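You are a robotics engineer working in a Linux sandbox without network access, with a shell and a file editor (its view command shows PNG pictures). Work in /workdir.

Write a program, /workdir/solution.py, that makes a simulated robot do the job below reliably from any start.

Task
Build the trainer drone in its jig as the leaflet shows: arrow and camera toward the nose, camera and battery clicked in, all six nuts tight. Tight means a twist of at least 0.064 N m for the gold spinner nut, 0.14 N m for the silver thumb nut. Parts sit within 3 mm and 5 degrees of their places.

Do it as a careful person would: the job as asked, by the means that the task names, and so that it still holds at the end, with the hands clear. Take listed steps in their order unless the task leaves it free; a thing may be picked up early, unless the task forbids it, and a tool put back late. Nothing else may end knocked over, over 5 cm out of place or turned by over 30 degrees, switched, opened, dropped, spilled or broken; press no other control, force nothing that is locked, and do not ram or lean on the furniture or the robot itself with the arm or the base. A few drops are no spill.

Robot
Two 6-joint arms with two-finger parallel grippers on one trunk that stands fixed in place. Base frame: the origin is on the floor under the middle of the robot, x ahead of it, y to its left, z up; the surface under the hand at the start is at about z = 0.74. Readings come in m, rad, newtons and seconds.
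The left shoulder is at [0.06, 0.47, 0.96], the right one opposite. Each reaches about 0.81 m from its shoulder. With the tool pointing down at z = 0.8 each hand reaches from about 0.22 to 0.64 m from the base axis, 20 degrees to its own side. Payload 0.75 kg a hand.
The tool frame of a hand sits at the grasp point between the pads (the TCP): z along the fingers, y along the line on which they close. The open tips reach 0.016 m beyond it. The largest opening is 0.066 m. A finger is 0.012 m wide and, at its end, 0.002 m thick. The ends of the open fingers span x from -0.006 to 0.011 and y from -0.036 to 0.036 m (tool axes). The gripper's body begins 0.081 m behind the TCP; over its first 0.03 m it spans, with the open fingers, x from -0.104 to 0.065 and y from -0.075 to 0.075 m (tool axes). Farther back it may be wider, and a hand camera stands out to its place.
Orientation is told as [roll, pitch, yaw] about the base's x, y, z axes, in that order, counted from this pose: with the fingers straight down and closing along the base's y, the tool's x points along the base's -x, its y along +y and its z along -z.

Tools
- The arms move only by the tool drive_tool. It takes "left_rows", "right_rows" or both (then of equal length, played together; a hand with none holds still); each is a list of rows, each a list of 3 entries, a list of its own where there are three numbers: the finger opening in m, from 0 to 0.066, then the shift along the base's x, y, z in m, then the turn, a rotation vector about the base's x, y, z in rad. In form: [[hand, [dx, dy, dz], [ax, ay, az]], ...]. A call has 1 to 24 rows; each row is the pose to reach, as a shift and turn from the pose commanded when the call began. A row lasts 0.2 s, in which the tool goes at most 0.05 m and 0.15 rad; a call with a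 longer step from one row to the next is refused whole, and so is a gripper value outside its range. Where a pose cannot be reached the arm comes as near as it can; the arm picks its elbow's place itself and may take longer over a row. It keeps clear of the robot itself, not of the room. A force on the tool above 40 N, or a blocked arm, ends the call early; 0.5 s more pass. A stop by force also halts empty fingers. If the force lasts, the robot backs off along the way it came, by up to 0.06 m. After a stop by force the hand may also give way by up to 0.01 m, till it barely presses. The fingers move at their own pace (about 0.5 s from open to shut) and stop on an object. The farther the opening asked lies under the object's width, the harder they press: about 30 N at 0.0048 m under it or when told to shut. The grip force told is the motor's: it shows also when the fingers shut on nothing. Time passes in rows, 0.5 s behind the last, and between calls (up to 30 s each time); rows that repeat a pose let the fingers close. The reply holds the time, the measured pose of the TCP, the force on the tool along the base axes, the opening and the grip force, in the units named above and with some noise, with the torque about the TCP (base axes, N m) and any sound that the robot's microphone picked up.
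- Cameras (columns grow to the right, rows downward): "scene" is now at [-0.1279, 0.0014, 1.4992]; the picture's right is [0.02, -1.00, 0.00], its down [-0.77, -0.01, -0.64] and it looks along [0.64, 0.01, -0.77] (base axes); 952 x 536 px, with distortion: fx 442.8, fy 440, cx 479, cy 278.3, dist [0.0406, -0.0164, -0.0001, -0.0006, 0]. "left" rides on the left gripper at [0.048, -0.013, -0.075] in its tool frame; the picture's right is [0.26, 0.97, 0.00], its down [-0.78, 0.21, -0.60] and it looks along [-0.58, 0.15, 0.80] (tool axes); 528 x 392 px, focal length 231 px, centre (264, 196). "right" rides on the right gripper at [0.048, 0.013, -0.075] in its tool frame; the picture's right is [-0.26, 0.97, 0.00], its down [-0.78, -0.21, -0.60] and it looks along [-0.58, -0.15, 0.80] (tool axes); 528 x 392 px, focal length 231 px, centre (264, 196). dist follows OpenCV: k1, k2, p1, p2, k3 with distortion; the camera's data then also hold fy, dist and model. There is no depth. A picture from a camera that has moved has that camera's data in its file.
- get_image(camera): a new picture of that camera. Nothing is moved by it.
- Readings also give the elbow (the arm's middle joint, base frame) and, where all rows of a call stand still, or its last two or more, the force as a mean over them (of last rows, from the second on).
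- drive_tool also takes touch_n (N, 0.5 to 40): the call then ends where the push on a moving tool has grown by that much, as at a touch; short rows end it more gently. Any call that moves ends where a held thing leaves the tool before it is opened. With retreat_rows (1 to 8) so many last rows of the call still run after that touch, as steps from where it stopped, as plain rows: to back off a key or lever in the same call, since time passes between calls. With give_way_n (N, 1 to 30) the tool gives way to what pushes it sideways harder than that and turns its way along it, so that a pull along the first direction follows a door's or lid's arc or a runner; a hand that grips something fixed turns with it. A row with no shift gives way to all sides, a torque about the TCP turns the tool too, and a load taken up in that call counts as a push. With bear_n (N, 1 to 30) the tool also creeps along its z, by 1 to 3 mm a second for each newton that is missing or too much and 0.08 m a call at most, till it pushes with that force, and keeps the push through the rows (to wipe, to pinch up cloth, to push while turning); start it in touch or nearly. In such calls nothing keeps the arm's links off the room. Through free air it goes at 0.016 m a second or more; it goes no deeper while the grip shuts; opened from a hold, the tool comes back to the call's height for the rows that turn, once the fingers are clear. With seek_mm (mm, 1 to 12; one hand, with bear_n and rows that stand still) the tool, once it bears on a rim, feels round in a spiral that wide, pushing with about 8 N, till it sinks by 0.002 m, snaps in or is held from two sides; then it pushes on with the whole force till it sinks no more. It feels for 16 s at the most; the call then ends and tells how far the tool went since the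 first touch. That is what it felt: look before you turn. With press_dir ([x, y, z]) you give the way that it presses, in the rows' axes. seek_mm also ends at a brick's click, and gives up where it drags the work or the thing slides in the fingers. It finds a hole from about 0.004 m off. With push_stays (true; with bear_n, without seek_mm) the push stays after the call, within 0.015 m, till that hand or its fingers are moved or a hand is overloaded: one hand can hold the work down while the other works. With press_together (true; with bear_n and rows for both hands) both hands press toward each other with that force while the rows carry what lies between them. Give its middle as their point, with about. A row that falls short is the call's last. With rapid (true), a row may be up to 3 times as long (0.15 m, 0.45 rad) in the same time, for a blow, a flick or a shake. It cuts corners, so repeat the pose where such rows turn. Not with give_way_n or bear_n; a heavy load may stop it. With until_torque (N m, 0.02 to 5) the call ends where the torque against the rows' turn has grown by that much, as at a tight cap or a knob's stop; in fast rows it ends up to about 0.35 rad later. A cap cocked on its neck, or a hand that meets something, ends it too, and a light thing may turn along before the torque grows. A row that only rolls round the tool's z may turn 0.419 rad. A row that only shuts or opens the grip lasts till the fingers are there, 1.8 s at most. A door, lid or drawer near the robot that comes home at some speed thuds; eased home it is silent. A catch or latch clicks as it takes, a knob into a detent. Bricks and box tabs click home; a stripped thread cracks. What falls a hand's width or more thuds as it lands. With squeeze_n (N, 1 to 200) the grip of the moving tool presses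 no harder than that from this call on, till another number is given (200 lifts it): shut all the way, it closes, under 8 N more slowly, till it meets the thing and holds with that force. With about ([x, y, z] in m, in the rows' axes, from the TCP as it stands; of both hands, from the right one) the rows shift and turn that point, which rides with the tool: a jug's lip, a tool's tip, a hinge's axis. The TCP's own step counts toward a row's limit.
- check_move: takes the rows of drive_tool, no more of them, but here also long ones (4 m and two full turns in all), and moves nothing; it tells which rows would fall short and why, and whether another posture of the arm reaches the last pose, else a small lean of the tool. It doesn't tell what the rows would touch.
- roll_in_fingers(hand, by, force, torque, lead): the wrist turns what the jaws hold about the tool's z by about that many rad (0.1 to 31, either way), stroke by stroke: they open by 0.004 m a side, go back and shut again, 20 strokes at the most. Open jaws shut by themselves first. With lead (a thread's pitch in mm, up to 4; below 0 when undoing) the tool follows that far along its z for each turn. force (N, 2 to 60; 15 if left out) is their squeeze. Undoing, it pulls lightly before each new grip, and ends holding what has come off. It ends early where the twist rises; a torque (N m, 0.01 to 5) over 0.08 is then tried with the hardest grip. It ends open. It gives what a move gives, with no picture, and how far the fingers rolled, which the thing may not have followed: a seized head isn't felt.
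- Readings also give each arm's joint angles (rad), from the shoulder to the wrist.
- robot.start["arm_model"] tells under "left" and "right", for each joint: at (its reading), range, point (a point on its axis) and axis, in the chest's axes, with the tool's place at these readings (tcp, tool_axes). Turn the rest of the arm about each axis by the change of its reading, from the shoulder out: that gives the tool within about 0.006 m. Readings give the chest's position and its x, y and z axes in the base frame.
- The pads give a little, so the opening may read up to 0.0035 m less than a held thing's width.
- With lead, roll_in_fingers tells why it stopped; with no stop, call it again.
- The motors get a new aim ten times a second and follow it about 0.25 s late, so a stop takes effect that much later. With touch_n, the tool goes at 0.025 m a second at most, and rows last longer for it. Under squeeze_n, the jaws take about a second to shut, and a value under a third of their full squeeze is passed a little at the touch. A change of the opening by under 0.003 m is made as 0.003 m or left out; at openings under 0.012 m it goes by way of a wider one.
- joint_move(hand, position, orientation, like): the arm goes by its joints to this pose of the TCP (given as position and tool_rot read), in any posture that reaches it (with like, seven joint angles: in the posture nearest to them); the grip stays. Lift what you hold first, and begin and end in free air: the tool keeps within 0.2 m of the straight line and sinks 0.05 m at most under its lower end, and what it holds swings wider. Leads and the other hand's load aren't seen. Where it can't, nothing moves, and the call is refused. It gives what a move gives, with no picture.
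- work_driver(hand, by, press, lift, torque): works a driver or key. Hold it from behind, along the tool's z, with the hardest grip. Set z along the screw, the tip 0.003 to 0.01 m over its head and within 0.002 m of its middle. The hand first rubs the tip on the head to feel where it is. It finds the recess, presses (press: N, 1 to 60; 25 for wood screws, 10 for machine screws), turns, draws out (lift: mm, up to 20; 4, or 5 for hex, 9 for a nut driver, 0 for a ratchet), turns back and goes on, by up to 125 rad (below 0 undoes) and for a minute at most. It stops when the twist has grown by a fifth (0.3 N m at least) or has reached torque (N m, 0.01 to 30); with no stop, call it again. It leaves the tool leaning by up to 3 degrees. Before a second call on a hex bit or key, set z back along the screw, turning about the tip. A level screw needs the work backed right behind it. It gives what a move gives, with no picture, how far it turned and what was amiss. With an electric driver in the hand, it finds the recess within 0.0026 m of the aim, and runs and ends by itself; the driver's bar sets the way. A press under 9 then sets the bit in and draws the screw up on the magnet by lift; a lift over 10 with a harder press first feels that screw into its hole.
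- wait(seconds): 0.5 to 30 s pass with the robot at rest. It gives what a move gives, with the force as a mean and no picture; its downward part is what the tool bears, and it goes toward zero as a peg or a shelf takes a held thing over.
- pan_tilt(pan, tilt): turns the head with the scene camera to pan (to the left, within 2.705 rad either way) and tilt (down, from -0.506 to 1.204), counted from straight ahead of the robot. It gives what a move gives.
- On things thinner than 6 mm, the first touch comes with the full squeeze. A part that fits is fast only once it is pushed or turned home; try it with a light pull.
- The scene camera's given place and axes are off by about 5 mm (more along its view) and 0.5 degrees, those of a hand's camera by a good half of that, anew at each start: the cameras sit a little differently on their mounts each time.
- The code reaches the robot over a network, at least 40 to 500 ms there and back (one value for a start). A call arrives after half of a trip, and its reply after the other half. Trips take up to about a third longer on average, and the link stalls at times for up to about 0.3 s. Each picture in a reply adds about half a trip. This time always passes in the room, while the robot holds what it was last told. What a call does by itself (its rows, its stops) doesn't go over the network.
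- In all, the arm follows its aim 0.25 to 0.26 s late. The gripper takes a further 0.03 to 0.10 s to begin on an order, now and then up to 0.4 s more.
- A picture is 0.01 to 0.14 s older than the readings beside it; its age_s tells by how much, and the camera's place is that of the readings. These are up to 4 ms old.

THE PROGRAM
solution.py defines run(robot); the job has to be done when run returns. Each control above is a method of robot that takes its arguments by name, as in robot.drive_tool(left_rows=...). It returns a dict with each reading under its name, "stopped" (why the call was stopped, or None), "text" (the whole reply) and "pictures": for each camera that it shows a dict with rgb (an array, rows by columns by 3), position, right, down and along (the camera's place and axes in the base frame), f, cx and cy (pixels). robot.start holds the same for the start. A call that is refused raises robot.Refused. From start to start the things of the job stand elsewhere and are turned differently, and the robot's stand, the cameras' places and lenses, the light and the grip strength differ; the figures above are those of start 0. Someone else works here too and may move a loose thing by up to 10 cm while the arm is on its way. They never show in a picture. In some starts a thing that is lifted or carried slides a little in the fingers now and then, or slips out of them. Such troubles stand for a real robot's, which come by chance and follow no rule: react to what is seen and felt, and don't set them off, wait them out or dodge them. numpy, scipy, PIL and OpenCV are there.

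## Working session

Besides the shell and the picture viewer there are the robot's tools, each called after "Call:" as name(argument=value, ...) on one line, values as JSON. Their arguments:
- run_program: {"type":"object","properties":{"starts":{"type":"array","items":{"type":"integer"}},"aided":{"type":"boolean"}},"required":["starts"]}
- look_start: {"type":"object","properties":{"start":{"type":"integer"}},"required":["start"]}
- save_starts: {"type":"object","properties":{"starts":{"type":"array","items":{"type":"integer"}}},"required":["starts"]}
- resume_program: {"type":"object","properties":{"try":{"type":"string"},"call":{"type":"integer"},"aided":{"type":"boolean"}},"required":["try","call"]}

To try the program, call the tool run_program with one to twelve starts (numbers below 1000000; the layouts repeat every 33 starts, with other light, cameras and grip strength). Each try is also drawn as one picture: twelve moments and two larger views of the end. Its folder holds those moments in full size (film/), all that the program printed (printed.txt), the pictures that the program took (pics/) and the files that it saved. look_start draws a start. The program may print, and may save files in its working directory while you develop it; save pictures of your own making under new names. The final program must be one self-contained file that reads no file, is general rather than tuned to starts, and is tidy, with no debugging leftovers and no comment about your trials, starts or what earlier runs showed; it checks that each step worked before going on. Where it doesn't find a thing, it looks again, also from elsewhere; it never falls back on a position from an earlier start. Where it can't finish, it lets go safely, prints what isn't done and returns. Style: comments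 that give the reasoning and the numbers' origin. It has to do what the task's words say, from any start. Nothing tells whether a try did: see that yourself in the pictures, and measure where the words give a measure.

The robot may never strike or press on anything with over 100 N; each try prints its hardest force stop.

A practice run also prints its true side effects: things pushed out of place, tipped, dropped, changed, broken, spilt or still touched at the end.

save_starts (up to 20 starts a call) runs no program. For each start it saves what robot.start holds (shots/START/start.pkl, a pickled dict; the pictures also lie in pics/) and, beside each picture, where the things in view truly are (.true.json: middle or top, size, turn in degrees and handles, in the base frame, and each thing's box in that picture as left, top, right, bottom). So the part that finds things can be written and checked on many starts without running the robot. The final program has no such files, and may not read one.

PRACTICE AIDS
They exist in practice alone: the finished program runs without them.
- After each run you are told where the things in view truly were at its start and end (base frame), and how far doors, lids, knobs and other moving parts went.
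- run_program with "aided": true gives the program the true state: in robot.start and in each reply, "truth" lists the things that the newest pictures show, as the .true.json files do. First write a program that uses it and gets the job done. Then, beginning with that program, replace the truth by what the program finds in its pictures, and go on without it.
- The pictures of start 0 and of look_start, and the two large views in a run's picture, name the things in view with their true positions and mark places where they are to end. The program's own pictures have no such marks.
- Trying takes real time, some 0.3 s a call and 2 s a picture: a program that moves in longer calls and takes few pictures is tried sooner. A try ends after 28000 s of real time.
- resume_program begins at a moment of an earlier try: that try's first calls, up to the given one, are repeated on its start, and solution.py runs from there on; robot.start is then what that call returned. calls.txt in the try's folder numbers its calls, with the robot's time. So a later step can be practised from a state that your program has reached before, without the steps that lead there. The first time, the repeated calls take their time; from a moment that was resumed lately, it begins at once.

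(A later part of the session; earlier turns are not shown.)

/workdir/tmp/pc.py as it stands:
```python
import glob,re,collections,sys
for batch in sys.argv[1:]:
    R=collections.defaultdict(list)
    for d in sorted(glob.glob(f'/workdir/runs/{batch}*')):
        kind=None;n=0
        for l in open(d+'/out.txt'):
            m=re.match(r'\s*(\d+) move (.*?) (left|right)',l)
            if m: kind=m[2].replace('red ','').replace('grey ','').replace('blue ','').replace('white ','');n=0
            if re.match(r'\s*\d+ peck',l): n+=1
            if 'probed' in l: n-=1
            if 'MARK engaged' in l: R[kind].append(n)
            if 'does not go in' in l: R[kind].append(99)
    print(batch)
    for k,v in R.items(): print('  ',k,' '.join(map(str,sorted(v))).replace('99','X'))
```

```bash
cd /workdir/dev; cat bench.py; cat parts.py
```

```text
from calib import *
#--


class Part:
    """A thing at pose T. Once built in, it has the number of its step.

    Of a nut: to_go is how far down it is yet to be turned, and stood how high it last looked when it was thought tight.
    Of a propeller: spins tells that its blades may have turned since they were last seen.
    """

    inspected, step, spins = False, None, False
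    to_go, stood, tightenings, draws = 4 * MM, np.inf, 0, 0

    def __init__(self, kind, T, match=1.0):
        self.kind, self.T, self.match = kind, T, match

    @property
    def body(self):
        return self.kind.shape, self.T

    @property
    def middle(self):
        return apply(self.T, self.kind.shape.middle)

    @property
    def foot(self):
        """How high its lowest corner is above the table."""
        return apply(self.T, np.vstack([self.kind.shape.a, self.kind.shape.b]))[:, 2].min() - TABLE

    def painted(self, views):
        """How well the colours seen all over it suit its paints, each paint counting alike."""
        scores = []
        for view in views:
            uv = view.pixels(apply(self.T, self.kind.shape.core))
            grid = np.stack(np.meshgrid(*(np.linspace(a, b, 50) for a, b in zip(uv.min(0), uv.max(0)))), -1)
            paints = view.cast([self.body], grid.reshape(-1, 2))[3]
            suit, shown = likeness(view.colours(grid).reshape(-1, 3), paints), view.shows(grid).ravel()
            scores += [suit[shown & (paints == paint)].mean() for paint in set(paints[shown]) - {UNKNOWN}]
        return np.mean(scores or [0])

    def sunk_in(self, other, depth):
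        """The share of this part that lies deeper than depth in another."""
        if norm(self.middle - other.middle) > self.kind.shape.radius + other.kind.shape.radius:
            return 0.0
        return (other.kind.shape.distance(apply(inv(other.T) @ self.T, self.kind.shape.core)) < -depth).mean()

    def clashes(self, other):
        """Whether two sightings take up the same room, so that one of them is false."""
        if other.kind not in KIT or self.kind not in KIT:
            return self.sunk_in(other, 1.5 * MM) > 0.4
        twins = self.kind is other.kind and norm(self.middle - other.middle) < 0.3 * self.kind.shape.radius
        return twins or max(self.sunk_in(other, -1.5 * MM), other.sunk_in(self, -1.5 * MM)) > 0.3


def nearby(parts, point, radius):
    return [part.body for part in parts if norm(part.middle - point) < radius + part.kind.shape.radius]


def in_view(view, kind, T, others):
    """The share of a part that lies in a picture, and not behind the fingers or other things."""
    uv = view.pixels(apply(T, kind.shape.core))
    uv = uv[view.shows(uv)]
    return (view.cast([(kind.shape, T)] + others, uv)[1] <= 0).sum() / len(kind.shape.core) if len(uv) else 0.0


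def best_views(views, kind, T, others):
    """Up to three views that show most of a part, and largest."""
    middle = apply(T, kind.shape.middle)
    worth = np.array([in_view(view, kind, T, others) ** 2 * view.f / norm(view.eye - middle) for view in views])
    return [views[i] for i in np.argsort(-worth)[:3] if worth[i] > 0.35 * worth.max()]


def slid(T, kind, view, lift):
    """A pose moved along a view's line of sight, so that it lies higher by lift and looks much the same."""
    ray = view.eye - apply(T, kind.shape.middle)
    return shifted(T, ray * lift / ray[2])


def leeway(kind, raised=False):
    """How far a lying part may be from a guess: flat on the table, unless it may lie on other things."""
    return np.array([0.01, 0.01, 0.008, 0.12, 0.12, 0.2]) if kind.slants or raised else FLAT


def agreement(views, kind, T, others):
    """How well a pose matches in each view, allowing for the millimetre or two by which the views disagree."""
    fits = [fit([view], kind.shape, T, others, [0.0015] * 3 + [0.02] * 3, (3, 2), 150) for view in views]
    return sum(match * length for _, match, length in fits) / max(1e-6, sum(length for _, _, length in fits))


def look_for(kind, views, turns, near, span, others, lifts=(0,)):
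    """The best fit of a kind that lies within span of a sighting, and higher than that by one of the lifts."""
    views = best_views(views, kind, near, others)
    middle = apply(near, kind.shape.middle)
    patch = views[0].cropped(middle, span + 1.2 * kind.shape.radius) if views else None
    if patch is None:
        return Part(kind, near, 0.0)
    finder, sd = Finder(patch), leeway(kind, len(lifts) > 1)
    lift = middle[2] - apply(kind.resting(near[:3, :3]), kind.shape.middle)[2]
    guesses = [guess for R in turns for guess in finder.guesses(kind, R, middle[:2], span + 0.8 * kind.shape.radius, 4, lift)]
    guesses = [near] + [T for _, T in sorted(guesses, key=lambda guess: -guess[0])
                        if norm(apply(T, kind.shape.middle) - middle) < 1.5 * span + 0.3 * kind.shape.radius][:4]
    fits = sorted((fit(views[:1], kind.shape, T, others, sd, (5, 2), 150) for T in guesses), key=lambda x: -x[1])
    found = []
    for T, match, _ in fits[:3]:
        if match > 0.85 * fits[0][1] and all(gap(T, part.T)[1] > 0.3 for part in found):
            T = max((fit(views, kind.shape, slid(T, kind, views[0], dz), others, sd, (6, 3), 100) for dz in lifts),
                    key=lambda x: x[1])[0]
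            found.append(Part(kind, T, agreement(views, kind, T, others)))
    return max(found, key=lambda part: part.match, default=Part(kind, near, 0.0))


def is_plausible(part, views, known):
    """A sighting is false if it lies in the table or in another thing, and not to be trusted if it is mostly hidden."""
    others = nearby([other for other in known if other.kind in KIT], part.middle, 0.1)
    return (part.foot > -(8 if part.kind.slants else 4) * MM and not any(part.clashes(other) for other in known)
            and any(in_view(view, part.kind, part.T, others) > 0.45 for view in views))


def look_askew(kind, views, near, others):
    """The best fit from many random poses round one, for a part that has come to lean on something."""
    dice, middle, sd = np.random.default_rng(0), apply(near, kind.shape.middle), [0.02] * 3 + [0.3] * 3
    starts = [shifted(turned(near, rot_z(dice.normal(0, 0.3 * spread ** 2)) @ rot((*dice.normal(0, 0.3, 2), 0)), middle),
                      dice.normal((0, 0, 0.012), (0.008 * spread, 0.008 * spread, 0.012))) for spread in (1, 2.5) * 200]
    rough = sorted((fit(views, kind.shape, T, others, sd, (16, 8), 50) for T in starts), key=lambda found: -found[1] * found[2] ** 0.3)
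    T = max((fit(views, kind.shape, T, others, sd, (8, 5, 3), 150) for T, _, _ in rough[:10]), key=lambda found: found[1])[0]
    return Part(kind, T, agreement(views, kind, T, others))


def recognise(kind, wanted, finder, views, turns, centre, span, known, aloft):
    """Spots parts of a kind in one picture, checks them in the others, and returns the best that are new.

    aloft: they may have fallen onto the drone.
    """
    parts = [part for part in known if part.kind in KIT]
    fixtures = [part for part in known if part.kind not in KIT]
    apart = 0.5 if kind.shape.radius > 0.05 else 9
    guesses = sorted((guess for R in turns for guess in finder.guesses(kind, R, centre, span, 4 * wanted + 2, apart=apart)),
                     key=lambda guess: -guess[0])
    sightings = []
    for _, T in guesses[:4 * wanted + 4]:
        T, match, _ = fit([finder.view], kind.shape, T, nearby(parts, T[:3, 3], 0.1), leeway(kind), (4, 2), 150)
        if match > 0.3 and not any(Part(kind, T).clashes(other) for other in parts):
            sightings.append(Part(kind, T, match))
    tried, checked, found = [], [], []
    for seen in sorted(sightings, key=lambda part: -part.match):
        sure = sum(part.match > kind.sure + 0.05 for part in checked) >= wanted
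        if sure or len(tried) > 2 * wanted or any(seen.clashes(other) for other in tried + checked):
            continue
        beside = any(seen.sunk_in(other, -0.01) > 0 for other in fixtures)
        lifts = np.arange(0, 0.07 if aloft else 0.025 if kind.slants else 0.01 if beside else MM, 0.0075)
        others = nearby(parts, seen.middle, 0.1)
        part = look_for(kind, views, turns, seen.T, 0.015, others, lifts)
        tried.append(seen)
        rivals = [other for other in checked if part.clashes(other)]
        if all(part.match > other.match for other in rivals) and is_plausible(part, views, known):
            checked = [other for other in checked if other not in rivals] + [part]
    return sorted((part for part in checked if part.match > kind.sure), key=lambda part: -part.match)[:wanted]


def scene_view(robot):
    picture = robot.get_image(camera='scene')['pictures']['scene']
    return View(picture, table_colour(View(picture, 1.0)))


def find_jig(view):
    fits = [fit([view], JIG.shape, T, [], FLAT, (12, 6, 3, 2)) for _, T in Finder(view).guesses(JIG, UPRIGHT[0], (0.45, 0), (0.3, 0.45), 5)]
    T, match, _ = max(fits, key=lambda found: found[1], default=(None, 0, 0))
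    return Part(JIG, T) if match > JIG.sure else None


def find_leaflet(view):
    """The leaflet stands behind the parts and faces the robot. It is mostly out of the picture, so all places are tried."""
    sd = [0.03, 0.03, 0.003, 0.01, 0.03, 0.1]
    rough = sorted((fit([view], LEAFLET.shape, pose(rot_z(yaw), (x, y, TABLE)), [], sd, (16,), 60) for x in np.arange(0.635, 0.92, 0.045)
                    for y in np.arange(-0.36, 0.37, 0.06) for yaw in (-0.15, 0.15)), key=lambda found: -found[1])
    T, match, _ = max((fit([view], LEAFLET.shape, T, [], sd, (12, 6, 3, 2)) for T, _, _ in rough[:6]), key=lambda found: found[1])
    return Part(LEAFLET, T) if match > LEAFLET.sure else None


class Bench:
    """What is known of the things on the bench."""

    def __init__(self, robot):
        self.robot, self.hands = robot, [Hand(robot, side) for side in SHOULDER]
        self.fixtures, self.loose, self.built = [], [], []
        self.last_seen, self.penalty, self.last_carried = {}, {}, None

    @property
    def things(self):
        return self.fixtures + self.built + self.loose

    def missing(self, kind):
        return KIT.get(kind, 1) - sum(part.kind is kind for part in self.things)

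    def has_all(self):
        return not any(self.missing(kind) for kind in KIT)

    def set_up(self):
        """Finds the jig and the leaflet, and calibrates both arms and the scene camera on the jig."""
        for hand in self.hands:
            hand.jump(park(hand))
        for pan, tilt in ((0, 0.9), (0.15, 1.0), (-0.15, 0.8)):
            self.robot.pan_tilt(pan=pan, tilt=tilt)
            scene = scene_view(self.robot)
            seen = find_jig(scene)
            if seen:
                break
        else:
            raise Trouble('the jig is not to be seen')
        self.jig, _ = calibrate(self.hands, seen.T)
        self.scene_error = self.jig @ inv(seen.T)
        scene.T = self.scene_error @ scene.T
        leaflet = find_leaflet(scene)
        self.fixtures = [Part(JIG, self.jig)] + [leaflet] * bool(leaflet)

    def take_stock(self, kinds, pictures, shots, centre, span, aloft=False):
        """Looks through pictures for the missing parts of some kinds, as they usually lie and then as if fallen."""
        for fallen in (False, True):
            for picture in pictures:
                finder = None
                for kind in kinds:
                    turns = kind.falls if fallen else kind.rests
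                    if self.missing(kind) > 0 and turns:
                        finder = finder or Finder(picture)
                        finder.explained = picture.mask([p.body for p in self.things if p.kind in KIT or p.kind is LEAFLET])
                        found = recognise(kind, self.missing(kind), finder, shots, turns, centre, span, self.things, aloft)
                        (self.loose if kind in KIT else self.fixtures).extend(found)
from view import *
#--
# The kit as measured in the cameras' pictures, in mm. Each part's z runs up from its underside as it sits in the
# drone, and x runs to the tail (for a motor arm: out to the motor).
TABLE = 0.74
STUD_X, MOTOR_X, SOCKET_X = 52.0, 123.5, -74.5
DECK, PLATE, BAR, TUBE, MOTOR, HUB = 24.0, 2.5, 5.0, 31.0, 25.0, 7.0
STUD_TOP, SHAFT_TOP = 54.0, 41.0


def hole(x, y, z0, z1, r, paint=BLACK):
    """A bore, drawn as a plug that just shows at both ends."""
    return rod(x, y, z0 - 0.02, z1 + 0.02, r, paint, sides=12)


def fence(x, y, long_x, long_y, thick, z0, z1, bevel, paint):
    """Four walls round a pocket of half sizes x and y."""
    half = [wall(x, x + thick, long_x, z0, z1, bevel, paint)] + spun([wall(y, y + thick, long_y, z0, z1, bevel, paint)], 90)
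    return half + spun(half, 180)


def jig_solids():
    def tab(inner, half, mid, degrees):
        return spun([wall(inner, inner + 3.8, half, DECK, DECK + 6, 2, ORANGE, mid)], degrees)

    solids = [box(-112, 112, -112, 112, 0, 8, BEIGE), box(-92.4, 68.3, -32.4, 32.4, 8, DECK, GREY)]
    solids += tab(64.6, 14, 0, 0) + tab(88.2, 14, 0, 180)
    for s in (-1, 1):
        solids += [rod(-83.1, s * 83.1, 8, DECK + PLATE, 12.5, RED), rod(83.1, s * 83.1, 8, DECK + PLATE, 12.5, SLATE)]
        solids += tab(28.45, 7.8, s * 67.7, s * 90) + tab(28.45, 7.8, -s * 52.9, s * 90)
    return solids


def bottom_solids():
    solids = [box(-88, 64, -28, 28, 0, PLATE, CARBON)]
    solids += [rod(x, 0, PLATE, STUD_TOP, 2.4, STEEL, sides=12) for x in (-STUD_X, STUD_X)]
    for degrees in (45, 135, 225, 315):
        solids += spun([rod(r, 0, PLATE, 7.0, 2.0, STEEL, sides=8) for r in (17.1, 31.1)], degrees)
    return solids + moved(fence(9.4, 11.5, 8.9, 8.4, 2.8, PLATE, 8.0, 1.0, YELLOW), pose(None, (SOCKET_X * MM, 0, 0)))


def arm_solids(sleeve, ring):
    motor = [rod(0, 0, 0, BAR, 15.1, CARBON), rod(0, 0, BAR, 6.5, 15.2, ring), rod(0, 0, 6.5, 22, 13.45, BLACK),
             rod(0, 0, 22, 24.3, 13.25, ring), rod(0, 0, 24.3, 24.32, 11.2, COPPER), rod(0, 0, 24.3, MOTOR, 5.5, SILVER, sides=12),
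             rod(0, 0, MOTOR, 39.5, 2.4, STEEL, sides=12), rod(0, 0, 39.5, SHAFT_TOP, 2.4, STEEL, 1.2, 12)]
    motor += [spoke for degrees in (0, 60, 120) for spoke in spun([box(-11, 11, -1.27, 1.27, 24.3, 24.35, SILVER)], degrees)]
    return ([box(10.5, MOTOR_X - 8, -6.9, 6.9, 0, BAR, CARBON), box(52.8, 97.2, -6.4, 6.4, BAR, 11.4, sleeve)]
            + [hole(x, 0, 0, BAR, 2.3, UNKNOWN) for x in (17.1, 31.1)]
            + [box(x - 1.4, x + 1.4, -7.1, 7.1, 0, 11.7, SLATE) for x in (60, 89.9)] + moved(motor, pose(None, (MOTOR_X * MM, 0, 0))))


def clamp_solids():
    solids = [box(-61, 61, -24, 24, 0, 2, CLAMP)]
    for s in (-1, 1):
        solids += [rod(s * STUD_X, 0, 2, TUBE, 5.7, RED), hole(s * STUD_X, 0, 0, TUBE, 2.8)]
        solids += [rod(s * 15.25, y, 2, 11.5, 1.2, STEEL, sides=6) for y in (-15.25, 15.25)]
    return solids


def camera_solids():
    lens = moved([rod(0, 0, 8.7, 17.8, 6.7, BLACK)], pose(rot_y(-math.pi / 2), (0, 0, 16.4 * MM)))
    screws = moved([hole(0, 0, -10.6, 10.6, 1.7, UNKNOWN)], pose(rot_x(math.pi / 2), (0, 0, 16.4 * MM)))
    return [box(-8.7, 8.7, -10.6, 10.6, 0, 26.7, YELLOW)] + lens + screws


def board_solids():
    solids = [box(-18.55, 18.55, -18.55, 18.55, 2.9, 14.4, GREEN), box(-8.4, 8.4, -8.4, 8.4, 14.4, 15.7, BLACK),
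              box(12.3, 18.6, -4, 4, 14.4, 16.2, WHITE), box(0.4, 7.6, -2.35, 2.35, 15.7, 15.75, WHITE),
              prism([(-8.6, 0), (0.4, -6.3), (0.4, 6.3)], 15.7, 15.75, WHITE)]
    for s in (-1, 1):
        solids.append(box(-6, 6, s * 12, s * 18, 14.4, 16.4, CREAM))
        for y in (-15.25, 15.25):
            solids += [rod(s * 15.25, y, 0, 16.3, 3.7, BLUE, sides=12), hole(s * 15.25, y, 0, 16.3, 1.5)]
    return solids


def tray_solids():
    return ([box(-63, 63, -22, 22, 0, PLATE, CARBON), box(-4.2, 4.2, -6.1, 6.1, PLATE, PLATE + 0.3, YELLOW)]
            + [hole(x, 0, 0, PLATE, 3.0, UNKNOWN) for x in (-STUD_X, STUD_X)]
            + fence(36.5, 18, 14.4, 20, 3.1, PLATE, 10, 1.1, TEAL))


def battery_solids():
    return [box(-35.3, 35.3, -17, 17, 0, 31.3, GREY), box(-27.8, 27.8, -12.7, 12.7, 31, 32, ORANGE),
            box(-30, 30, -17.5, 17.5, 9.6, 24.7, ORANGE)]


def thumb_solids():
    return [rod(0, 0, 0, 3, 6, SILVER), rod(0, 0, 3, 13, 9.6, SILVER), hole(0, 0, 0, 13, 2.5)]


def spinner_solids():
    profile = [(0, 6.9), (10, 6.9), (13.4, 5.9), (18.4, 3.0), (19.8, 0.8)]
    return ([rod(0, 0, z0, z1, r0, GOLD, r1, 16) for (z0, r0), (z1, r1) in zip(profile, profile[1:])]
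            + [hole(0, 0, 0, 1, 2.5)])


def propeller_solids(paint, hand):
    # Sections of a blade: its radius, then y and z of the low edge and of the high edge.
    sections = [(6, -4.2, 1.9, 4.5, 6.1), (14, -5.9, 1.3, 7.9, 6.6), (24, -8.1, 1.4, 11.3, 6.7),
                (34, -8.0, 2.1, 11.4, 6.7), (46, -7.1, 3.1, 8.8, 6.0), (56, -5.8, 4.0, 4.9, 5.6), (63.5, -2.0, 4.8, -1.3, 4.8)]
    blade = []
    for (x0, a0, za0, b0, zb0), (x1, a1, za1, b1, zb1) in zip(sections, sections[1:]):
        ring = np.array([(x0, a0, za0), (x1, a1, za1), (x1, b1, zb1), (x0, b0, zb0)])[::hand] * (1, hand, 1)
        blade.append(loft(ring - (0, 0, 0.3), ring + (0, 0, 0.3), paint))
    return [rod(0, 0, 0, HUB, 6.3, paint), hole(0, 0, 0, HUB, 2.55, UNKNOWN)] + blade + spun(blade, 120) + spun(blade, 240)


def rack_solids():
    half = [box(28, 40, -121, 121, 0, 10, WOOD), box(-28, 28, 112, 121, 0, 6, WOOD)]
    return half + spun(half, 180)


def peg_board_solids():
    return [box(-84, 84, -84, 84, 0, 6, WOOD)] + [peg for x in (-67, 67) for y in (-67, 67) for peg in (
        rod(x, y, 6, 20, 4.5, WOOD, sides=12), rod(x, y, 20, 25, 2, STEEL, sides=6))]


def leaflet_solids():
    """An A3 sheet on a board that leans back."""
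    low, high = ([(x, -210, z), (x + 3, -210, z), (x + 3, 210, z), (x, 210, z)] for x, z in ((0, 0), (142, 265)))
    return [loft(low, high, PAPER)]


UPRIGHT = [np.eye(3)]
ON_SIDE = [rot_x(math.pi / 2), rot_x(-math.pi / 2)]
ON_END = [rot_y(math.pi / 2), rot_y(-math.pi / 2)]
UPTURNED = [rot_x(math.pi)]


def across(axis, x, y, z, width, cost=0.0):
    """A place to grip: the fingers close on a point along an axis of the part (0, 1, 2)."""
    return [(np.array([x, y, z]) * MM, np.eye(3)[axis] * s, width * MM, cost) for s in (-1, 1)]


def round_about(x, z, width, cost=0.0, ways=24):
    """Places to grip an upright cylinder, from all sides."""
    return [(np.array([x, 0, z]) * MM, rot_z(2 * math.pi * k / ways)[0], width * MM, cost) for k in range(ways)]


# A hold that costs this much or more is too uncertain for fitting a part, but will do to bring it nearer.
ROUGH = 2.0


def askew(holds, degrees, width):
    """The same holds with the fingers turned about the part's z, where the reach allows no square grip."""
    return [(centre, rot_z(math.radians(degrees) * s) @ axis, width * MM, ROUGH + degrees / 45)
            for centre, axis, _, _ in holds for s in (-1, 1)]


BOARD_HOLDS = across(1, 0, 0, 8.5, 37.1) + across(0, 0, 0, 8.5, 37.1, 0.1)
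BOARD_HOLDS += askew(BOARD_HOLDS, 15, 43) + askew(BOARD_HOLDS, 30, 50) + askew(BOARD_HOLDS[:2], 45, 50.5)
TRAY_HOLDS = [hold for x in (-13, 0, 13) for z in (4.0, 6.5) for hold in across(1, x, 0, z, 44, abs(x) / 100 + z / 40)]
TRAY_HOLDS += askew(across(1, -6, 0, 6.5, 44) + across(1, 6, 0, 6.5, 44), 25, 56)
ARM_HOLDS = (across(1, 62, 0, 6.5, 13.9) + across(1, 84, 0, 6.5, 13.9, 0.1) + round_about(MOTOR_X, 15, 27, 1.4))

# A spinner nut that lies at the end of the reach is pinched between its rim and its tip, whichever way it points.
SPINNER_HOLDS = round_about(0, 6.5, 13.8) + [(np.array([-2 * s, 0, 9.2]) * MM, k * rot_y(s * angle) @ UP, 20 * MM, ROUGH + angle / 2)
                                             for angle in (0.18, 0.55, 0.92) for s in (-1, 1) for k in (-1, 1)]


class Kind:
    """A sort of part.

    key: the paint by which it is spotted. fold: how often it repeats round its z (0: it is round).
    rests: how it usually lies; falls: how else it may lie after a fall. slants: it may lie on other things.
    sure: the share of its outline that a true sighting shows at the least. holds: where it can be gripped.
    """

    def __init__(self, name, solids, key, fold=1, rests=UPRIGHT, falls=(), slants=False, sure=0.54, holds=()):
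        self.name, self.shape, self.key, self.fold, self.slants = name, Shape(solids), key, fold, slants
        self.rests, self.falls, self.sure, self.holds = list(rests), list(falls), sure, holds
        if fold != 1:
            self.shape.middle[:2] = 0
            self.shape.radius = norm(np.vstack([self.shape.a, self.shape.b]) - self.shape.middle).max()

    def resting(self, R, xy=(0, 0)):
        """Its pose when it lies on the table, turned by R, with its middle over xy."""
        corners = np.vstack([self.shape.a, self.shape.b]) @ R.T
        return pose(R, (*(xy - (R @ self.shape.middle)[:2]), TABLE - corners[:, 2].min()))

    def levelled(self, T):
        """The nearest pose to T in which it lies flat in one of its ways, and by how much T is tilted from that."""
        ups = [T[:3, :3] @ R[2] for R in self.rests + self.falls]
        if not self.fold:
            ups = [T[:3, 2], unit(UP - T[2, 2] * T[:3, 2])]
        up = max(ups, key=lambda up: up[2])
        tilt = math.acos(min(1.0, up[2]))
        return turned(T, rot(unit(np.cross(up, UP)) * tilt), apply(T, self.shape.middle)), tilt


JIG = Kind('jig', jig_solids(), RED)
RACK = Kind('rack', rack_solids(), WOOD, 2, sure=0.44)
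PEG_BOARD = Kind('peg board', peg_board_solids(), WOOD, 4, sure=0.48)
LEAFLET = Kind('leaflet', leaflet_solids(), PAPER)
BOTTOM = Kind('bottom plate', bottom_solids(), YELLOW, falls=ON_SIDE, slants=True, sure=0.5,
              holds=round_about(-STUD_X, 36, 4.8) + round_about(STUD_X, 36, 4.8, 0.2))
RED_ARM = Kind('red motor arm', arm_solids(RED, CRIMSON), RED, falls=ON_SIDE, sure=0.45, holds=ARM_HOLDS)
GREY_ARM = Kind('grey motor arm', arm_solids(SLATE, SILVER), SLATE, falls=ON_SIDE, holds=ARM_HOLDS)
CLAMP_PLATE = Kind('clamp plate', clamp_solids(), RED, 2, falls=ON_SIDE, slants=True,
                   holds=round_about(-STUD_X, 18, 11.4) + round_about(STUD_X, 18, 11.4))
CAMERA = Kind('camera', camera_solids(), YELLOW, rests=ON_SIDE + UPRIGHT, falls=ON_END + UPTURNED,
              holds=across(1, 0, 0, 17, 21.2) + across(0, -4.55, 0, 16.4, 26.5, 0.3) + across(2, 0, 0, 13.35, 26.7))
BOARD = Kind('autopilot board', board_solids(), BLUE, falls=ON_SIDE + ON_END + UPTURNED, holds=BOARD_HOLDS)
TRAY = Kind('battery plate', tray_solids(), TEAL, 2, falls=UPTURNED, slants=True, holds=TRAY_HOLDS)
THUMB_NUT = Kind('thumb nut', thumb_solids(), SILVER, 0, falls=ON_SIDE[:1], sure=0.62,
                 holds=round_about(0, 8, 19.6) + round_about(0, 11, 19.6, 0.6))
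BATTERY = Kind('battery', battery_solids(), ORANGE, 2, falls=ON_SIDE[:1] + UPTURNED,
               holds=[hold for x in (-15, 0, 15) for hold in across(1, x, 0, 19, 34.5, abs(x) / 40)] + across(2, 0, 0, 16, 32))
BLUE_PROP = Kind('blue propeller', propeller_solids(BLUE, 1), BLUE, 3, slants=True, sure=0.65)
WHITE_PROP = Kind('white propeller', propeller_solids(WHITE, -1), WHITE, 3, slants=True, sure=0.68)
SPINNER = Kind('spinner nut', spinner_solids(), GOLD, 0, rests=ON_SIDE[:1] + UPRIGHT, sure=0.55,
               holds=SPINNER_HOLDS)
# In the order in which they are looked for: a large or vivid part explains away what might pass for a plainer one.
KIT = {BOTTOM: 1, CLAMP_PLATE: 1, TRAY: 1, BLUE_PROP: 2, WHITE_PROP: 2, BATTERY: 1, RED_ARM: 2, GREY_ARM: 2,
       BOARD: 1, CAMERA: 1, SPINNER: 4, THUMB_NUT: 2}
PROPS, ARMS, CLICKING = (BLUE_PROP, WHITE_PROP), (RED_ARM, GREY_ARM), (CAMERA, BATTERY)
# A propeller spins freely on its shaft, so a hand has to keep off all of its disc.
DISC = Shape([rod(0, 0, 0, 6.7, 64, UNKNOWN)])
# How far above its seat a nut stands when it is slid on and its thread is about to take.
THREAD = {THUMB_NUT: 5.5 * MM, SPINNER: 5.0 * MM}
# How each kind goes in: the part that locates it (None: the nearest motor), how far above its seat (a nut: above its
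# thread) it first meets pins or walls, under what height it is surely past their ends, the points on it that meet
# them, and the height at which those show (mm).
STUDS = [(-STUD_X, 0), (STUD_X, 0)]
for kinds, host, entry, inside, mates, top in (
        ([JIG], None, 0, 0, [(0, 0)], 0), ([BOTTOM], JIG, 6, 3, [(-88, 0), (64, 0)], PLATE), (ARMS, BOTTOM, 4.5, 2.3, [(17.1, 0), (31.1, 0)], BAR),
        ([CLAMP_PLATE], BOTTOM, 46, 42, STUDS, TUBE), ([CAMERA], BOTTOM, 5.5, 3.5, [(0, 0)], 26.7),
        ([BOARD], CLAMP_PLATE, 9.5, 5.5, [(15.25, 15.25), (-15.25, -15.25)], 16.3), ([TRAY], BOTTOM, 15, 11, STUDS, PLATE),
        ([THUMB_NUT], BOTTOM, 6.5, 2.8, [(0, 0)], 13), ([BATTERY], TRAY, 7.5, 5, [(0, 0)], 32),
        (PROPS, None, 16, 11.5, [(0, 0)], HUB), ([SPINNER], None, 4.0, 1.3, [(0, 0)], 19.8)):
    for kind in kinds:
        kind.host, kind.entry, kind.inside = host, entry * MM, inside * MM
        kind.mates = np.array([(x, y, 0) for x, y in mates]) * MM
        kind.marks = kind.mates + top * MM * UP
```

```bash
cd /workdir; sed -n '/def engage/,/def insert/p' tmp/dev_041/fitter.py; cat dev/x10.py; cat dev/dlog.py; python tmp/sum.py 042 | cut -c1-260 | head -80
```

```text
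    def engage(self, hand, seat):
        """Pecks with the load until it goes onto its pins or between its walls. Returns the seat as the hand sees it.

        Each peck is aimed some 9 mm past the first touch, so that the soft arm presses with a few newtons if blocked.
        """
        load, search, error = hand.load, Search(), np.eye(4)
        kind, host = load.kind, self.host(load.kind, seat)

        def tool(height, aside=0):
            return shifted(error @ seat, height * UP + aside) @ inv(load.T)

        def offset():
            return apply(hand.T @ load.T, kind.mates) - apply(error @ seat, kind.mates)

        self.travel(hand, tool(kind.entry + 0.015))
        error = self.sight(hand, host, error)
        self.easiest(hand, [(seat, 0)])
        hand.go(tool(kind.entry + 0.004), 0.05)
        error = self.sight(hand, host, error)
        for attempt in range(24):
            aside = search.aim()
            above, below = tool(kind.entry + 0.004, aside), tool(max(kind.entry - 0.009, -0.003), aside)
            hand.follow(np.vstack([hand.line(above, 0.04), hand.line(below, 0.03, above)]), free=False)
            log('peck', attempt, aside[:2] * 1e3, offset().ravel().round(4) * 1e3)  #D
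            if offset()[:, 2].max() < kind.inside or attempt % 4 == 3:
                error = self.sight(hand, host, error)
                log('seen', offset().ravel().round(4) * 1e3)  #D
                # A nut also gets that low by sliding off the side of its stud.
                if offset()[:, 2].max() < kind.inside and (kind.fold or norm(offset()[0, :2]) < (1.7 + 0.1 * attempt) * MM):
                    return error @ seat
            search.rule_out(aside, offset().mean(0))
        raise Trouble(f'the {kind.name} does not go in')

    def insert(self, hand, seat):
from build import *
import x3
def trial(b,hand,seat,variant,error):
    load=hand.load;kind=load.kind;host=b.host(kind,seat);search=Search()
    E=[error]
    tool=lambda height,aside=0: shifted(E[0]@seat,height*UP+aside)@inv(load.T)
    offset=lambda: apply(hand.T@load.T,kind.mates)-apply(E[0]@seat,kind.mates)
    hand.go(shifted(hand.T,0.025*UP),0.06)
    hand.go(tool(kind.entry+0.015),0.05)
    hand.go(tool(kind.entry+0.004),0.05)
    E[0]=b.sight(hand,host,E[0])
    for attempt in range(5):
        aside=search.aim()
        above=tool(kind.entry+0.004,aside);below=tool({'B':-0.012}.get(variant,-0.003),aside)
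        hand.follow(np.vstack([hand.line(above,0.04),hand.line(below,0.03,above)]),free=False)
        o=offset()[0]*1e3;txt=''
        if offset()[:,2].max()>kind.inside and variant in 'CDE':
            try: hand.send([hand.opening]*(12 if variant=='E' else 2),bear_n=8,press_dir=[0,0,-1],**({} if variant=='E' else dict(seek_mm=4 if variant=='C' else 9)))
            except Stopped as e: txt=str(e)[:200]
            txt+=' '.join(l[:200] for l in hand.reply['text'].split('\n') if not l.startswith(('left','right','clock','chest','head')))
            o2=offset()[0]*1e3
            hand.bear(1)
            log('  try',variant,attempt,o.round(1),o2.round(1),txt)
            if offset()[:,2].max()>kind.inside: hand.go(shifted(hand.T,0.02*UP),0.06)
        else: log('  try',variant,attempt,o.round(1))
        if offset()[:,2].max()<kind.inside:
            E[0]=b.sight(hand,host,E[0]);log('RESULT',variant,attempt+1,(offset()[0]*1e3).round(1));return E[0]
        search.rule_out(aside,offset().mean(0))
    log('RESULT',variant,'X');return E[0]
def exp(b):
    hand=next(h for h in b.hands if h.load);load=hand.load
    kind,seat=seats_in(b.jig)[6];seat=b.seat_on_host(kind,seat)
    b.travel(hand,shifted(seat,(kind.entry+.015)*UP)@inv(load.T))
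    error=b.sight(hand,b.host(kind,seat),np.eye(4))
    for rnd in range(4):
        for v in 'ABECD':
            error=trial(b,hand,seat,v,error)
            if hand.clicked: log('clicked');return
def run(robot):
    t=robot.start['clock']
    key='042_start123/marks/364.pkl' if robot.start['right_width']<0.03 else '042_start127/marks/399.pkl' if t>762 else '042_start132/marks/353.pkl'
    x3.run(robot,key,then=exp)
"""development only: logging, overlay pictures, checkpoints"""
import numpy as np,pickle,sys,time,math
class S: t0=time.time();calls=0;n=0;on=False;truth={};clock=0;pics=True;stop=None
def show(T):
    from geo import turn_of
    return '['+' '.join(f'{x*1e3:.1f}' for x in T[:3,3])+' | '+' '.join(f'{math.degrees(x):.1f}' for x in turn_of(T))+']'
def log(*a):
    if S.on: print(f'{S.calls:4d}',*[f'{x:.2f}' if isinstance(x,float) else np.round(x,3) if isinstance(x,np.ndarray) else x for x in a],flush=True)
def note(tag,view,bodies,others=[]):
    if not(S.on and S.pics): return
    S.n+=1;import copy
    v=dict(rgb=view.rgb,white=view.white,T=view.T,f=view.f,centre=view.centre,size=view.size)
    import os;os.makedirs('notes',exist_ok=True)
    from parts import KIT,JIG,RACK,PEG_BOARD,LEAFLET
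    names={id(k.shape):k.name for k in list(KIT)+[JIG,RACK,PEG_BOARD,LEAFLET]}
    enc=lambda L:[(names.get(id(s)) or s.solids,T) for s,T in L]
    pickle.dump((v,enc(bodies),enc(others)),open(f'notes/{S.calls:04d}_{S.n:04d}_{tag.replace(" ","-")}.pkl','wb'))
class P(pickle.Pickler):
    def persistent_id(s,o):
        if type(o).__name__=='Kind': return ('kind',o.name)
        if type(o).__name__=='Proxy': return ('robot',0)
class U(pickle.Unpickler):
    def persistent_load(s,p):
        from parts import KIT,JIG,RACK,PEG_BOARD,LEAFLET
        return s.robot if p[0]=='robot' else {k.name:k for k in list(KIT)+[JIG,RACK,PEG_BOARD,LEAFLET]}[p[1]]
class Done(BaseException): pass
def mark(b,tag):
    if not S.on: return
    import os;os.makedirs('marks',exist_ok=True)
    P(open(f'marks/{S.calls}.pkl','wb')).dump(b);log('MARK',tag,f'clock {S.clock:.0f} cpu {time.process_time():.0f} wall {time.time()-S.t0:.0f} step {getattr(b,"done",-1)}')
    if S.stop and S.stop(b,tag): raise Done
def restore(path,robot):
    u=U(open(path,'rb'));u.robot=robot;S.calls=int(path.split('/')[-1][:-4]);return u.load()
class Proxy:
    def __init__(s,r): s.r=r;s.start=r.start;s.Refused=r.Refused;s.f=open('replies.txt','w')
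    def __getattr__(s,name):
        def call(**k):
            S.calls+=1
            try: o=getattr(s.r,name)(**k)
            except s.r.Refused as e: log('REFUSED',name,e);raise
            S.clock=o.get('clock',S.clock)
            if o.get('truth'):
                S.truth=o['truth']
                with open('truth.txt','a') as f: f.write(f'{S.calls} '+'; '.join(f"{t['name']} {t.get('centre')} z{t.get('foot_top_z')} y{t.get('yaw')} t{t.get('tilt')}" for t in S.truth)+'\n')
            if name!='get_image': s.f.write(f'--- {S.calls} {name} { {a:b for a,b in k.items() if "rows" not in a} }\n{o["text"]}\n');s.f.flush()
            if o.get('stopped'): log('STOP',name,o['stopped'])
            for l in o['text'].split('\n'):
                if 'heard' in l: log('SOUND',l)
            return o
        return call
def truth(name,seat,near=.06):
    t=sorted([t for t in S.truth if name in t['name']],key=lambda t:math.dist(t['centre'][:2],seat[:2,3]))
    return t and math.dist(t[0]['centre'][:2],seat[:2,3])<near and (t[0]['centre'][:2],t[0]['foot_top_z'][0],t[0]['yaw'],t[0]['tilt']) or ''
== 042_start121 105:0 137:1 184:2 241:3 378:4 409:5 438:6 511:7 557:8 609:9 700:10 991:11 1025:12 1061:13 1124:14 1160:15 1200:16 1381:17 1662:18 1809:19
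   [3]  338 TROUBLE the red motor arm does not go in 
   [10]  916 TROUBLE the left hand was stopped: stopped in row 12 (left hand): the held thing left the tool; the commanded pose is now the measured one 
   [10]  937 TROUBLE the left hand was stopped: stopped in row 12 (left hand): the held thing left the tool; the commanded pose is now the measured one 
   [19] 2401 FINISHED []
   [19] 2401 END rss 344 cpu 178.96 clock 7043.00 wall 4057.60
== 042_start122 107:0 149:1 208:2 260:3 325:4 441:5 491:6 572:7 601:8 745:9 839:10
   [4]  400 TROUBLE the red motor arm does not go in 
   [8]  703 TROUBLE the battery plate does not go in 
   [9]  751 TROUBLE the thumb nut is not where it should be 
   [10]  926 TROUBLE the left hand was stopped: stopped in row 12 (left hand): the arm was blocked (hand on something outside); the commanded pose is now the 
   [10]  936 TROUBLE the thumb nut is not where it should be 
   [10] 1016 TROUBLE the thumb nut is not where it should be 
   [10] 1096 TROUBLE no hand gets at the thumb nut 
   [10] 1102 TROUBLE no hand gets at the thumb nut 
   [10] 1108 TROUBLE no hand gets at the thumb nut 
   [10] 1114 TROUBLE the thumb nut is not where it should be 
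   [10] 1195 TROUBLE the thumb nut is not where it should be 
   [10] 1275 TROUBLE the thumb nut is not where it should be 
   [10] 1287 TROUBLE the thumb nut is not where it should be 
   [10] 1367 TROUBLE the thumb nut is not where it should be 
   [10] 1379 TROUBLE the thumb nut is not where it should be 
   [10] 1524 TROUBLE the thumb nut is not where it should be 
   [10] 1524 END rss 346 cpu 323.90 clock 3157.60 wall 1539.81
== 042_start123 105:0 135:1 169:2 223:3 252:4 282:5 329:6 488:7 534:8 585:9 688:10 1144:11 1178:12 1228:13 1294:14 1334:15 1388:16 1585:17 1808:18 2006:19
   [6]  422 TROUBLE the camera does not go in 
   [19] 2280 FINISHED []
   [19] 2280 END rss 337 cpu 169.79 clock 6282.90 wall 3470.61
== 042_start124 170:0 218:1 297:2 349:3 379:4 409:5 438:6 488:7 518:8 552:9 650:10 980:11 1018:12 1056:13 1117:14 1152:15 1195:16 1371:17 1654:18 1890:19
   [2]  307 TROUBLE the grey motor arm has moved 
   [2]  313 TROUBLE the grey motor arm is not where it should be 
   [10]  691 TROUBLE the left hand was stopped: stopped in row 5 (left hand): 40N the 
   [10]  714 TROUBLE the left hand was stopped: stopped in row 5 (left hand): 40N the 
   [10]  724 TROUBLE the left hand was stopped: stopped in row 6 (left hand): 40N the 
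   [10]  742 TROUBLE the left hand was stopped: stopped in row 5 (left hand): 40N the 
   [10]  755 TROUBLE the left hand was stopped: stopped in row 1 (left hand): 40N the 
   [10]  757 TROUBLE the left hand was stopped: stopped in row 4 (left hand): 40N the 
   [18] 1812 TROUBLE the spinner nut gives way 
   [18] 1843 TROUBLE the spinner nut gives way 
   [19] 2182 FINISHED []
   [19] 2182 END rss 346 cpu 255.58 clock 6091.50 wall 3562.25
== 042_start125 105:0 135:1 184:2 216:3 303:4 333:5 393:6 463:7 497:8 532:9 623:10 948:11 983:12 1020:13 1080:14 1166:15 1208:16 1428:17 1762:18 1925:19
   [3]  272 TROUBLE the red motor arm does not sit right 
   [14] 1093 TROUBLE the white propeller is not where it should be 
   [14] 1116 TROUBLE the fingers missed the white propeller 
   [14] 1127 TROUBLE the white propeller is not where it should be 
   [19] 2188 FINISHED []
   [19] 2188 END rss 336 cpu 174.45 clock 5911.10 wall 3373.55
== 042_start126 237:0 265:1 297:2 325:3 365:4 393:5 422:6 494:7 548:8 575:9 667:10 1132:11 1169:12 1241:13 1301:14 1338:15 1403:16 1685:17 1942:18 2202:19
   [10]  673 TROUBLE the thumb nut is not where it should be 
   [12] 1192 TROUBLE the blue propeller cannot be brought there as it is held 
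   [19] 2429 TROUBLE the left hand was stopped: stopped in row 5 (left hand): 40N the 
   [19] 2455 TROUBLE the left hand was stopped: stopped in row 5 (left hand): 40N the 
   [19] 2491 TROUBLE the right hand was stopped: stopped in row 5 (right hand): 40N th
   [19] 2538 FINISHED []
   [19] 2538 END rss 348 cpu 261.92 clock 6917.90 wall 4028.55
== 042_start127 105:0 177:1 213:2 246:3 278:4 307:5 348:6 578:7 620:8 671:9 841:10 1169:11 1219:12 1352:13 1415:14 1451:15 1525:16 1714:17
   [0]  120 TROUBLE the right hand was stopped: stopped in row 8 (right hand): the held thing left the tool; the commanded pose is now the measured one 
   [6]  458 TROUBLE the camera does not go in 
   [6]  537 TROUBLE the camera does not go in 
   [9]  710 TROUBLE the left hand was stopped: stopped in row 8 (left hand): 40N the 
   [10] 1047 TROUBLE the right hand was stopped: stopped in row 13 (right hand): the held thing left the tool; the commanded pose is now the measured one 
   [10] 1063 TROUBLE the right hand was stopped: stopped in row 9 (right hand): the held thing left the tool; the commanded pose is now the measured one 
   [10] 1081 TROUBLE the right hand was stopped: stopped in row 13 (right hand): the held thing left the tool; the commanded pose is now the measured one 
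   [10] 1093 TROUBLE the right hand was stopped: stopped in row 13 (right hand): the held thing left the tool; the commanded pose is now the measured one 
   [10] 1103 TROUBLE the right hand was stopped: stopped in row 12 (right hand): the held thing left the tool; the commanded pose is now the measured one 
   [10] 1129 TROUBLE the right hand was stopped: stopped in row 12 (right hand): the held thing left the tool; the commanded pose is now the measured one 
   [11] 1178 TROUBLE the battery is not where it should be 
   [12] 1299 TROUBLE the blue propeller does not go in 
   [15] 1477 TROUBLE the blue propeller cannot be brought there as it is held 
   [16] 1610 TROUBLE the fingers do not get round the spinner nut 
   [17] 1813 TROUBLE the fingers do not get round the spinner nut 
   [17] 1997 TROUBLE the spinner nut is not down on its seat 
   [17] 1997 END rss 348 cpu 150.99 clock 4981.50 wall 2850.24
== 042_start128 105:0 154:1 204:2 342:3 375:4 402:5 432:6 551:7 581:8 613:9 713:10 980:11 1032:12 1072:13 1171:14 1211:15 1290:16 1631:17 1835:18 2018:19
   [2]  305 TROUBLE the grey motor arm does not go in 
   [11]  994 TROUBLE the right hand was stopped: stopped in row 6 (right hand): the held thing left the tool; the commanded pose is now the measured one 
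   [13] 1098 TROUBLE the left hand was stopped: stopped in row 3 (left hand): the held thing left the tool; the commanded pose is now the measured one 
   [15] 1239 TROUBLE the left hand was stopped: stopped in row 4 (left hand): the held thing left the tool; the commanded pose is now the measured one 
   [16] 1385 TROUBLE the spinner nut does not go in 
```

```bash
cd /workdir; python tmp/pc.py 041 042 | cut -c1-250; grep -h "try\|RESULT" runs/04[345]*/out.txt | cut -c1-200 | head -70
```

```text
041
   bottom plate 1 1 1 1 1 1 1 1 1 2 2 5
   motor arm 1 1 1 1 1 1 1 1 1 1 1 1 1 1 1 1 1 1 1 1 1 1 1 1 2 2 2 2 2 2 2 3 3 4 4 4 4 5 5 5 5 5 5 6 6 8
   clamp plate 1 1 1 1 1 1 1 2 3 3 9
   camera 1 1 1 1 1 2 3 4 4 7 13 X
   autopilot board 1 1 1 1 1 1 1 1 2 7 X
   battery plate 1 1 1 1 1 1 1 2 3 3
   thumb nut 1 1 1 1 1 1 2 2 2 2 3 3 3 3 3 3 5 6 6 X
   battery 1 1 1 1 1 1 1 2 4
   propeller 1 1 1 1 1 1 1 1 1 1 1 1 1 1 1 1 1 1 1 1 1 2 2 2 2 2 3 3 3 4 4 5 5 5 6 7
   spinner nut 1 1 1 1 1 1 1 1 2 2 2 2 3 3 5 5 6 8 19 20 X X X
042
   bottom plate 1 1 1 1 1 1 1 1 1 2 2 6
   motor arm 1 1 1 1 1 1 1 1 1 1 1 1 1 1 1 1 1 1 1 1 1 2 2 2 2 2 2 2 2 2 2 2 2 3 3 3 3 3 3 4 5 6 6 7 11 12 13 21 23 X X X X
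   clamp plate 1 1 1 1 1 1 1 1 5 5 6 15
   camera 1 1 1 2 2 4 6 12 15 18 22 24 X X X X X
   autopilot board 1 1 1 1 1 1 1 2 3 6 6 7
   battery plate 1 1 1 1 1 2 2 2 2 6 9 12 X X
   thumb nut 1 1 1 1 1 1 1 1 1 1 1 1 1 2 2 2 2 2 2 3 4 23 X X X X X X X
   battery 1 1 1 1 1 1 1 2 4
   propeller 1 1 1 1 1 1 1 1 1 1 1 1 1 1 1 1 1 1 1 1 1 1 2 2 2 2 2 2 2 2 3 3 6 7 16 18 X
   spinner nut 1 1 1 1 1 1 1 1 1 1 1 1 1 1 1 1 1 2 2 2 2 2 2 2 2 2 2 3 3 3 3 4 10 10 X
 371   try A 0 [0.5 0.6 5. ]
 372   try A 1 [-0.4  0.1  4.9]
 373   try A 2 [0.3 0.5 4.8]
 374   try A 3 [-1.2  0.8  4.5]
 375   try A 4 [-1.9  0.2  3.7]
 375 RESULT A X
 380   try B 0 [0.1 2.  4.6]
 381   try B 1 [1.1 2.  4.6]
 382   try B 2 [0.1 1.9 4.6]
 383   try B 3 [1.9 1.4 4.7]
 384   try B 4 [1.  1.9 4.5]
 384 RESULT B X
 391   try E 0 [0.6 1.2 4.4] [0.9 1.2 4.5] 
 395   try E 1 [1.6 2.9 6.1] [1.9 3.1 6. ] 
 399   try E 2 [0.5 0.6 4.4] [0.8 0.8 4.5] 
 403   try E 3 [1.2 1.1 4.4] [1.4 1.1 4.5] 
 407   try E 4 [1.9 0.1 4.6] [2.1 0.4 4.6] 
 408 RESULT E X
 415   try C 0 [0.7 0.3 4.7] [-2.3  0.   1.2] the right tool went since the first touch: [-0.0033, -0.0026, -0.0039]
 416 RESULT C 1 [-3.  -0.1  1.3]
 407   try A 0 [ 1.9 -3.2  7.5]
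 408   try A 1 [ 1.5 -2.7  7.7]
 409   try A 2 [ 2.6 -2.4  7.7]
 410   try A 3 [ 2.2 -0.8  7.9]
 411   try A 4 [ 2.1 -1.8  7.6]
 411 RESULT A X
 416   try B 0 [ 4.5 -5.6  7.5]
 417   try B 1 [ 3.7 -3.   7.8]
 418   try B 2 [ 4.7 -4.9  7.7]
 419   try B 3 [ 3.7 -4.6  7.7]
 420   try B 4 [ 5.9 -4.1  7.8]
 420 RESULT B X
 427   try E 0 [0.5 0.4 7.4] [0.8 0.7 7.4] 
 431   try E 1 [ 0.4 -0.3  7.8] [1.3 0.2 8. ] 
 435   try E 2 [ 3.6 -5.   8.2] [ 4.  -5.2  8.1] 
 439   try E 3 [ 2.6 -3.   8.3] [ 2.8 -3.1  8.4] 
 443   try E 4 [ 1.7 -3.2  8.4] [ 1.8 -3.4  8.5] 
 444 RESULT E X
 451   try C 0 [ 2.1 -5.1  7. ] [ 3.6 -3.9  5.9] the left tool went since the first touch: [0.0011, 0.0018, -0.001]
 455   try C 1 [ 0.5 -0.2  5.4] [0.6 0.5 0.5] the left hand was stopped: stopped in row 2 (left hand): it sank and bears again, or is held from two sides; the commanded pose is now the measured onethe
 456 RESULT C 2 [1.  1.1 1.3]
 363   try A 0 [ 1.7 -4.8  7.3]
 364   try A 1 [ 1.7 -4.   7.2]
 365   try A 2 [ 2.2 -3.8  7.2]
 366   try A 3 [ 1.9 -2.   6.6]
 367   try A 4 [ 2.  -1.6  6.2]
 367 RESULT A X
 372   try B 0 [ 1.8 -1.9  7. ]
```

```bash
cd /workdir; for r in runs/042_start1*; do echo "== $(basename $r)"; awk '/MARK step/{s=$NF} /^ *[0-9]+ stroke /{ if(s==9||s==10) printf "%s[%s %s %.0f° lean%.0f %s pad%.1f] ", $1, s, substr($3,1,1), $4, $6, ($7=="firm"?"F":""), $NF} /TROUBLE/{ if(s==9||s==10) printf "T%s ", $1}' $r/out.txt; echo; done; grep -h SOUND runs/042_start1*/out.txt | sed 's/^ *[0-9]* //' | sort | uniq -c | sort -rn | head
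```

```text
== 042_start121
638[9 l 112° lean-40  pad14.8] 728[10 l 128° lean-4  pad12.6] 766[10 l 48° lean-8 F pad7.2] 861[10 l 48° lean40 F pad12.0] T916 925[10 l 48° lean40 F pad12.0] T937 940[10 l 48° lean40 F pad12.0] 968[10 l 48° lean-8 F pad7.2] 
== 042_start122
T751 788[9 l 128° lean-12  pad13.3] 918[10 l 128° lean0  pad12.3] T926 934[10 l 128° lean0  pad12.3] T936 T1016 T1096 T1102 T1108 T1114 T1195 T1275 T1287 T1367 T1379 T1524 
== 042_start123
623[9 r 92° lean-44  pad14.9] 717[10 r 116° lean-12  pad13.3] 761[10 l 48° lean-32 F pad10.2] 859[10 l 24° lean-40 F pad12.0] 1118[10 l 48° lean-32 F pad10.2] 
== 042_start124
583[9 l 88° lean-44  pad14.9] 681[10 l 112° lean-12  pad13.3] T691 699[10 l 112° lean-12  pad13.3] T714 717[10 l 112° lean-12  pad13.3] T724 732[10 l 112° lean-12  pad13.3] T742 745[10 l 112° lean-12  pad13.3] T755 T757 760[10 l 48° lean-44 F pad9.1] 870[10 l 36° lean-44 F pad12.1] 957[10 l 48° lean-44 F pad9.1] 
== 042_start125
564[9 l 112° lean-36  pad14.7] 650[10 l 128° lean-4  pad12.6] 695[10 l 44° lean-8 F pad7.2] 833[10 r 40° lean-40 F pad12.0] 925[10 l 44° lean-8 F pad7.2] 
== 042_start126
602[9 r 128° lean-32  pad14.5] T673 778[10 r 128° lean0  pad12.3] 829[10 r 40° lean0 F pad8.0] 961[10 r 48° lean-32 F pad11.7] 1072[10 r 40° lean0 F pad8.0] 
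== 042_start127
T710 746[9 l 64° lean-48  pad15.0] 874[10 l 120° lean-40  pad14.8] 916[10 l 48° lean-40 F pad10.5] 1025[10 r 48° lean-48 F pad15.0] T1047 1050[10 r 48° lean-48 F pad15.0] T1063 1066[10 r 48° lean-48 F pad15.0] T1081 1084[10 r 48° lean-48 F pad15.0] T1093 1096[10 r 48° lean-48 F pad15.0] T1103 1106[10 r 48° lean-48 F pad15.0] T1129 1132[10 r 48° lean-48 F pad15.0] 1146[10 l 48° lean-40 F pad10.5] 
== 042_start128
647[9 r 112° lean-40  pad14.8] 745[10 r 128° lean-4  pad12.6] 785[10 r 48° lean-28 F pad10.0] 872[10 r 44° lean36 F pad11.9] 957[10 r 48° lean-28 F pad10.0] 
== 042_start129
T691 739[9 l 112° lean-40  pad14.8] 821[10 l 128° lean-4  pad12.6] 859[10 l 44° lean-8 F pad7.2] 1016[10 l 44° lean40 F pad12.0] 1086[10 l 44° lean-8 F pad7.2] 
== 042_start130
T787 T795 836[9 r 128° lean-12  pad13.3] T894 T906 T985 T1065 T1071 T1077 T1083 T1089 T1095 T1101 T1107 
== 042_start131
544[9 r 128° lean-36  pad14.7] T555 558[9 r 128° lean-36  pad14.7] T566 T647 T727 T748 T829 T841 T854 T1136 T1215 T1298 T1381 T1463 T1546 
== 042_start132
635[9 r 104° lean-28  pad14.3] 732[10 r 128° lean-4  pad12.6] 770[10 r 48° lean-36 F pad10.4] 857[10 r 48° lean-32 F pad11.7] 953[10 r 48° lean-36 F pad10.4] 
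     21 SOUND heard: snap
      1 SOUND heard: thud
```

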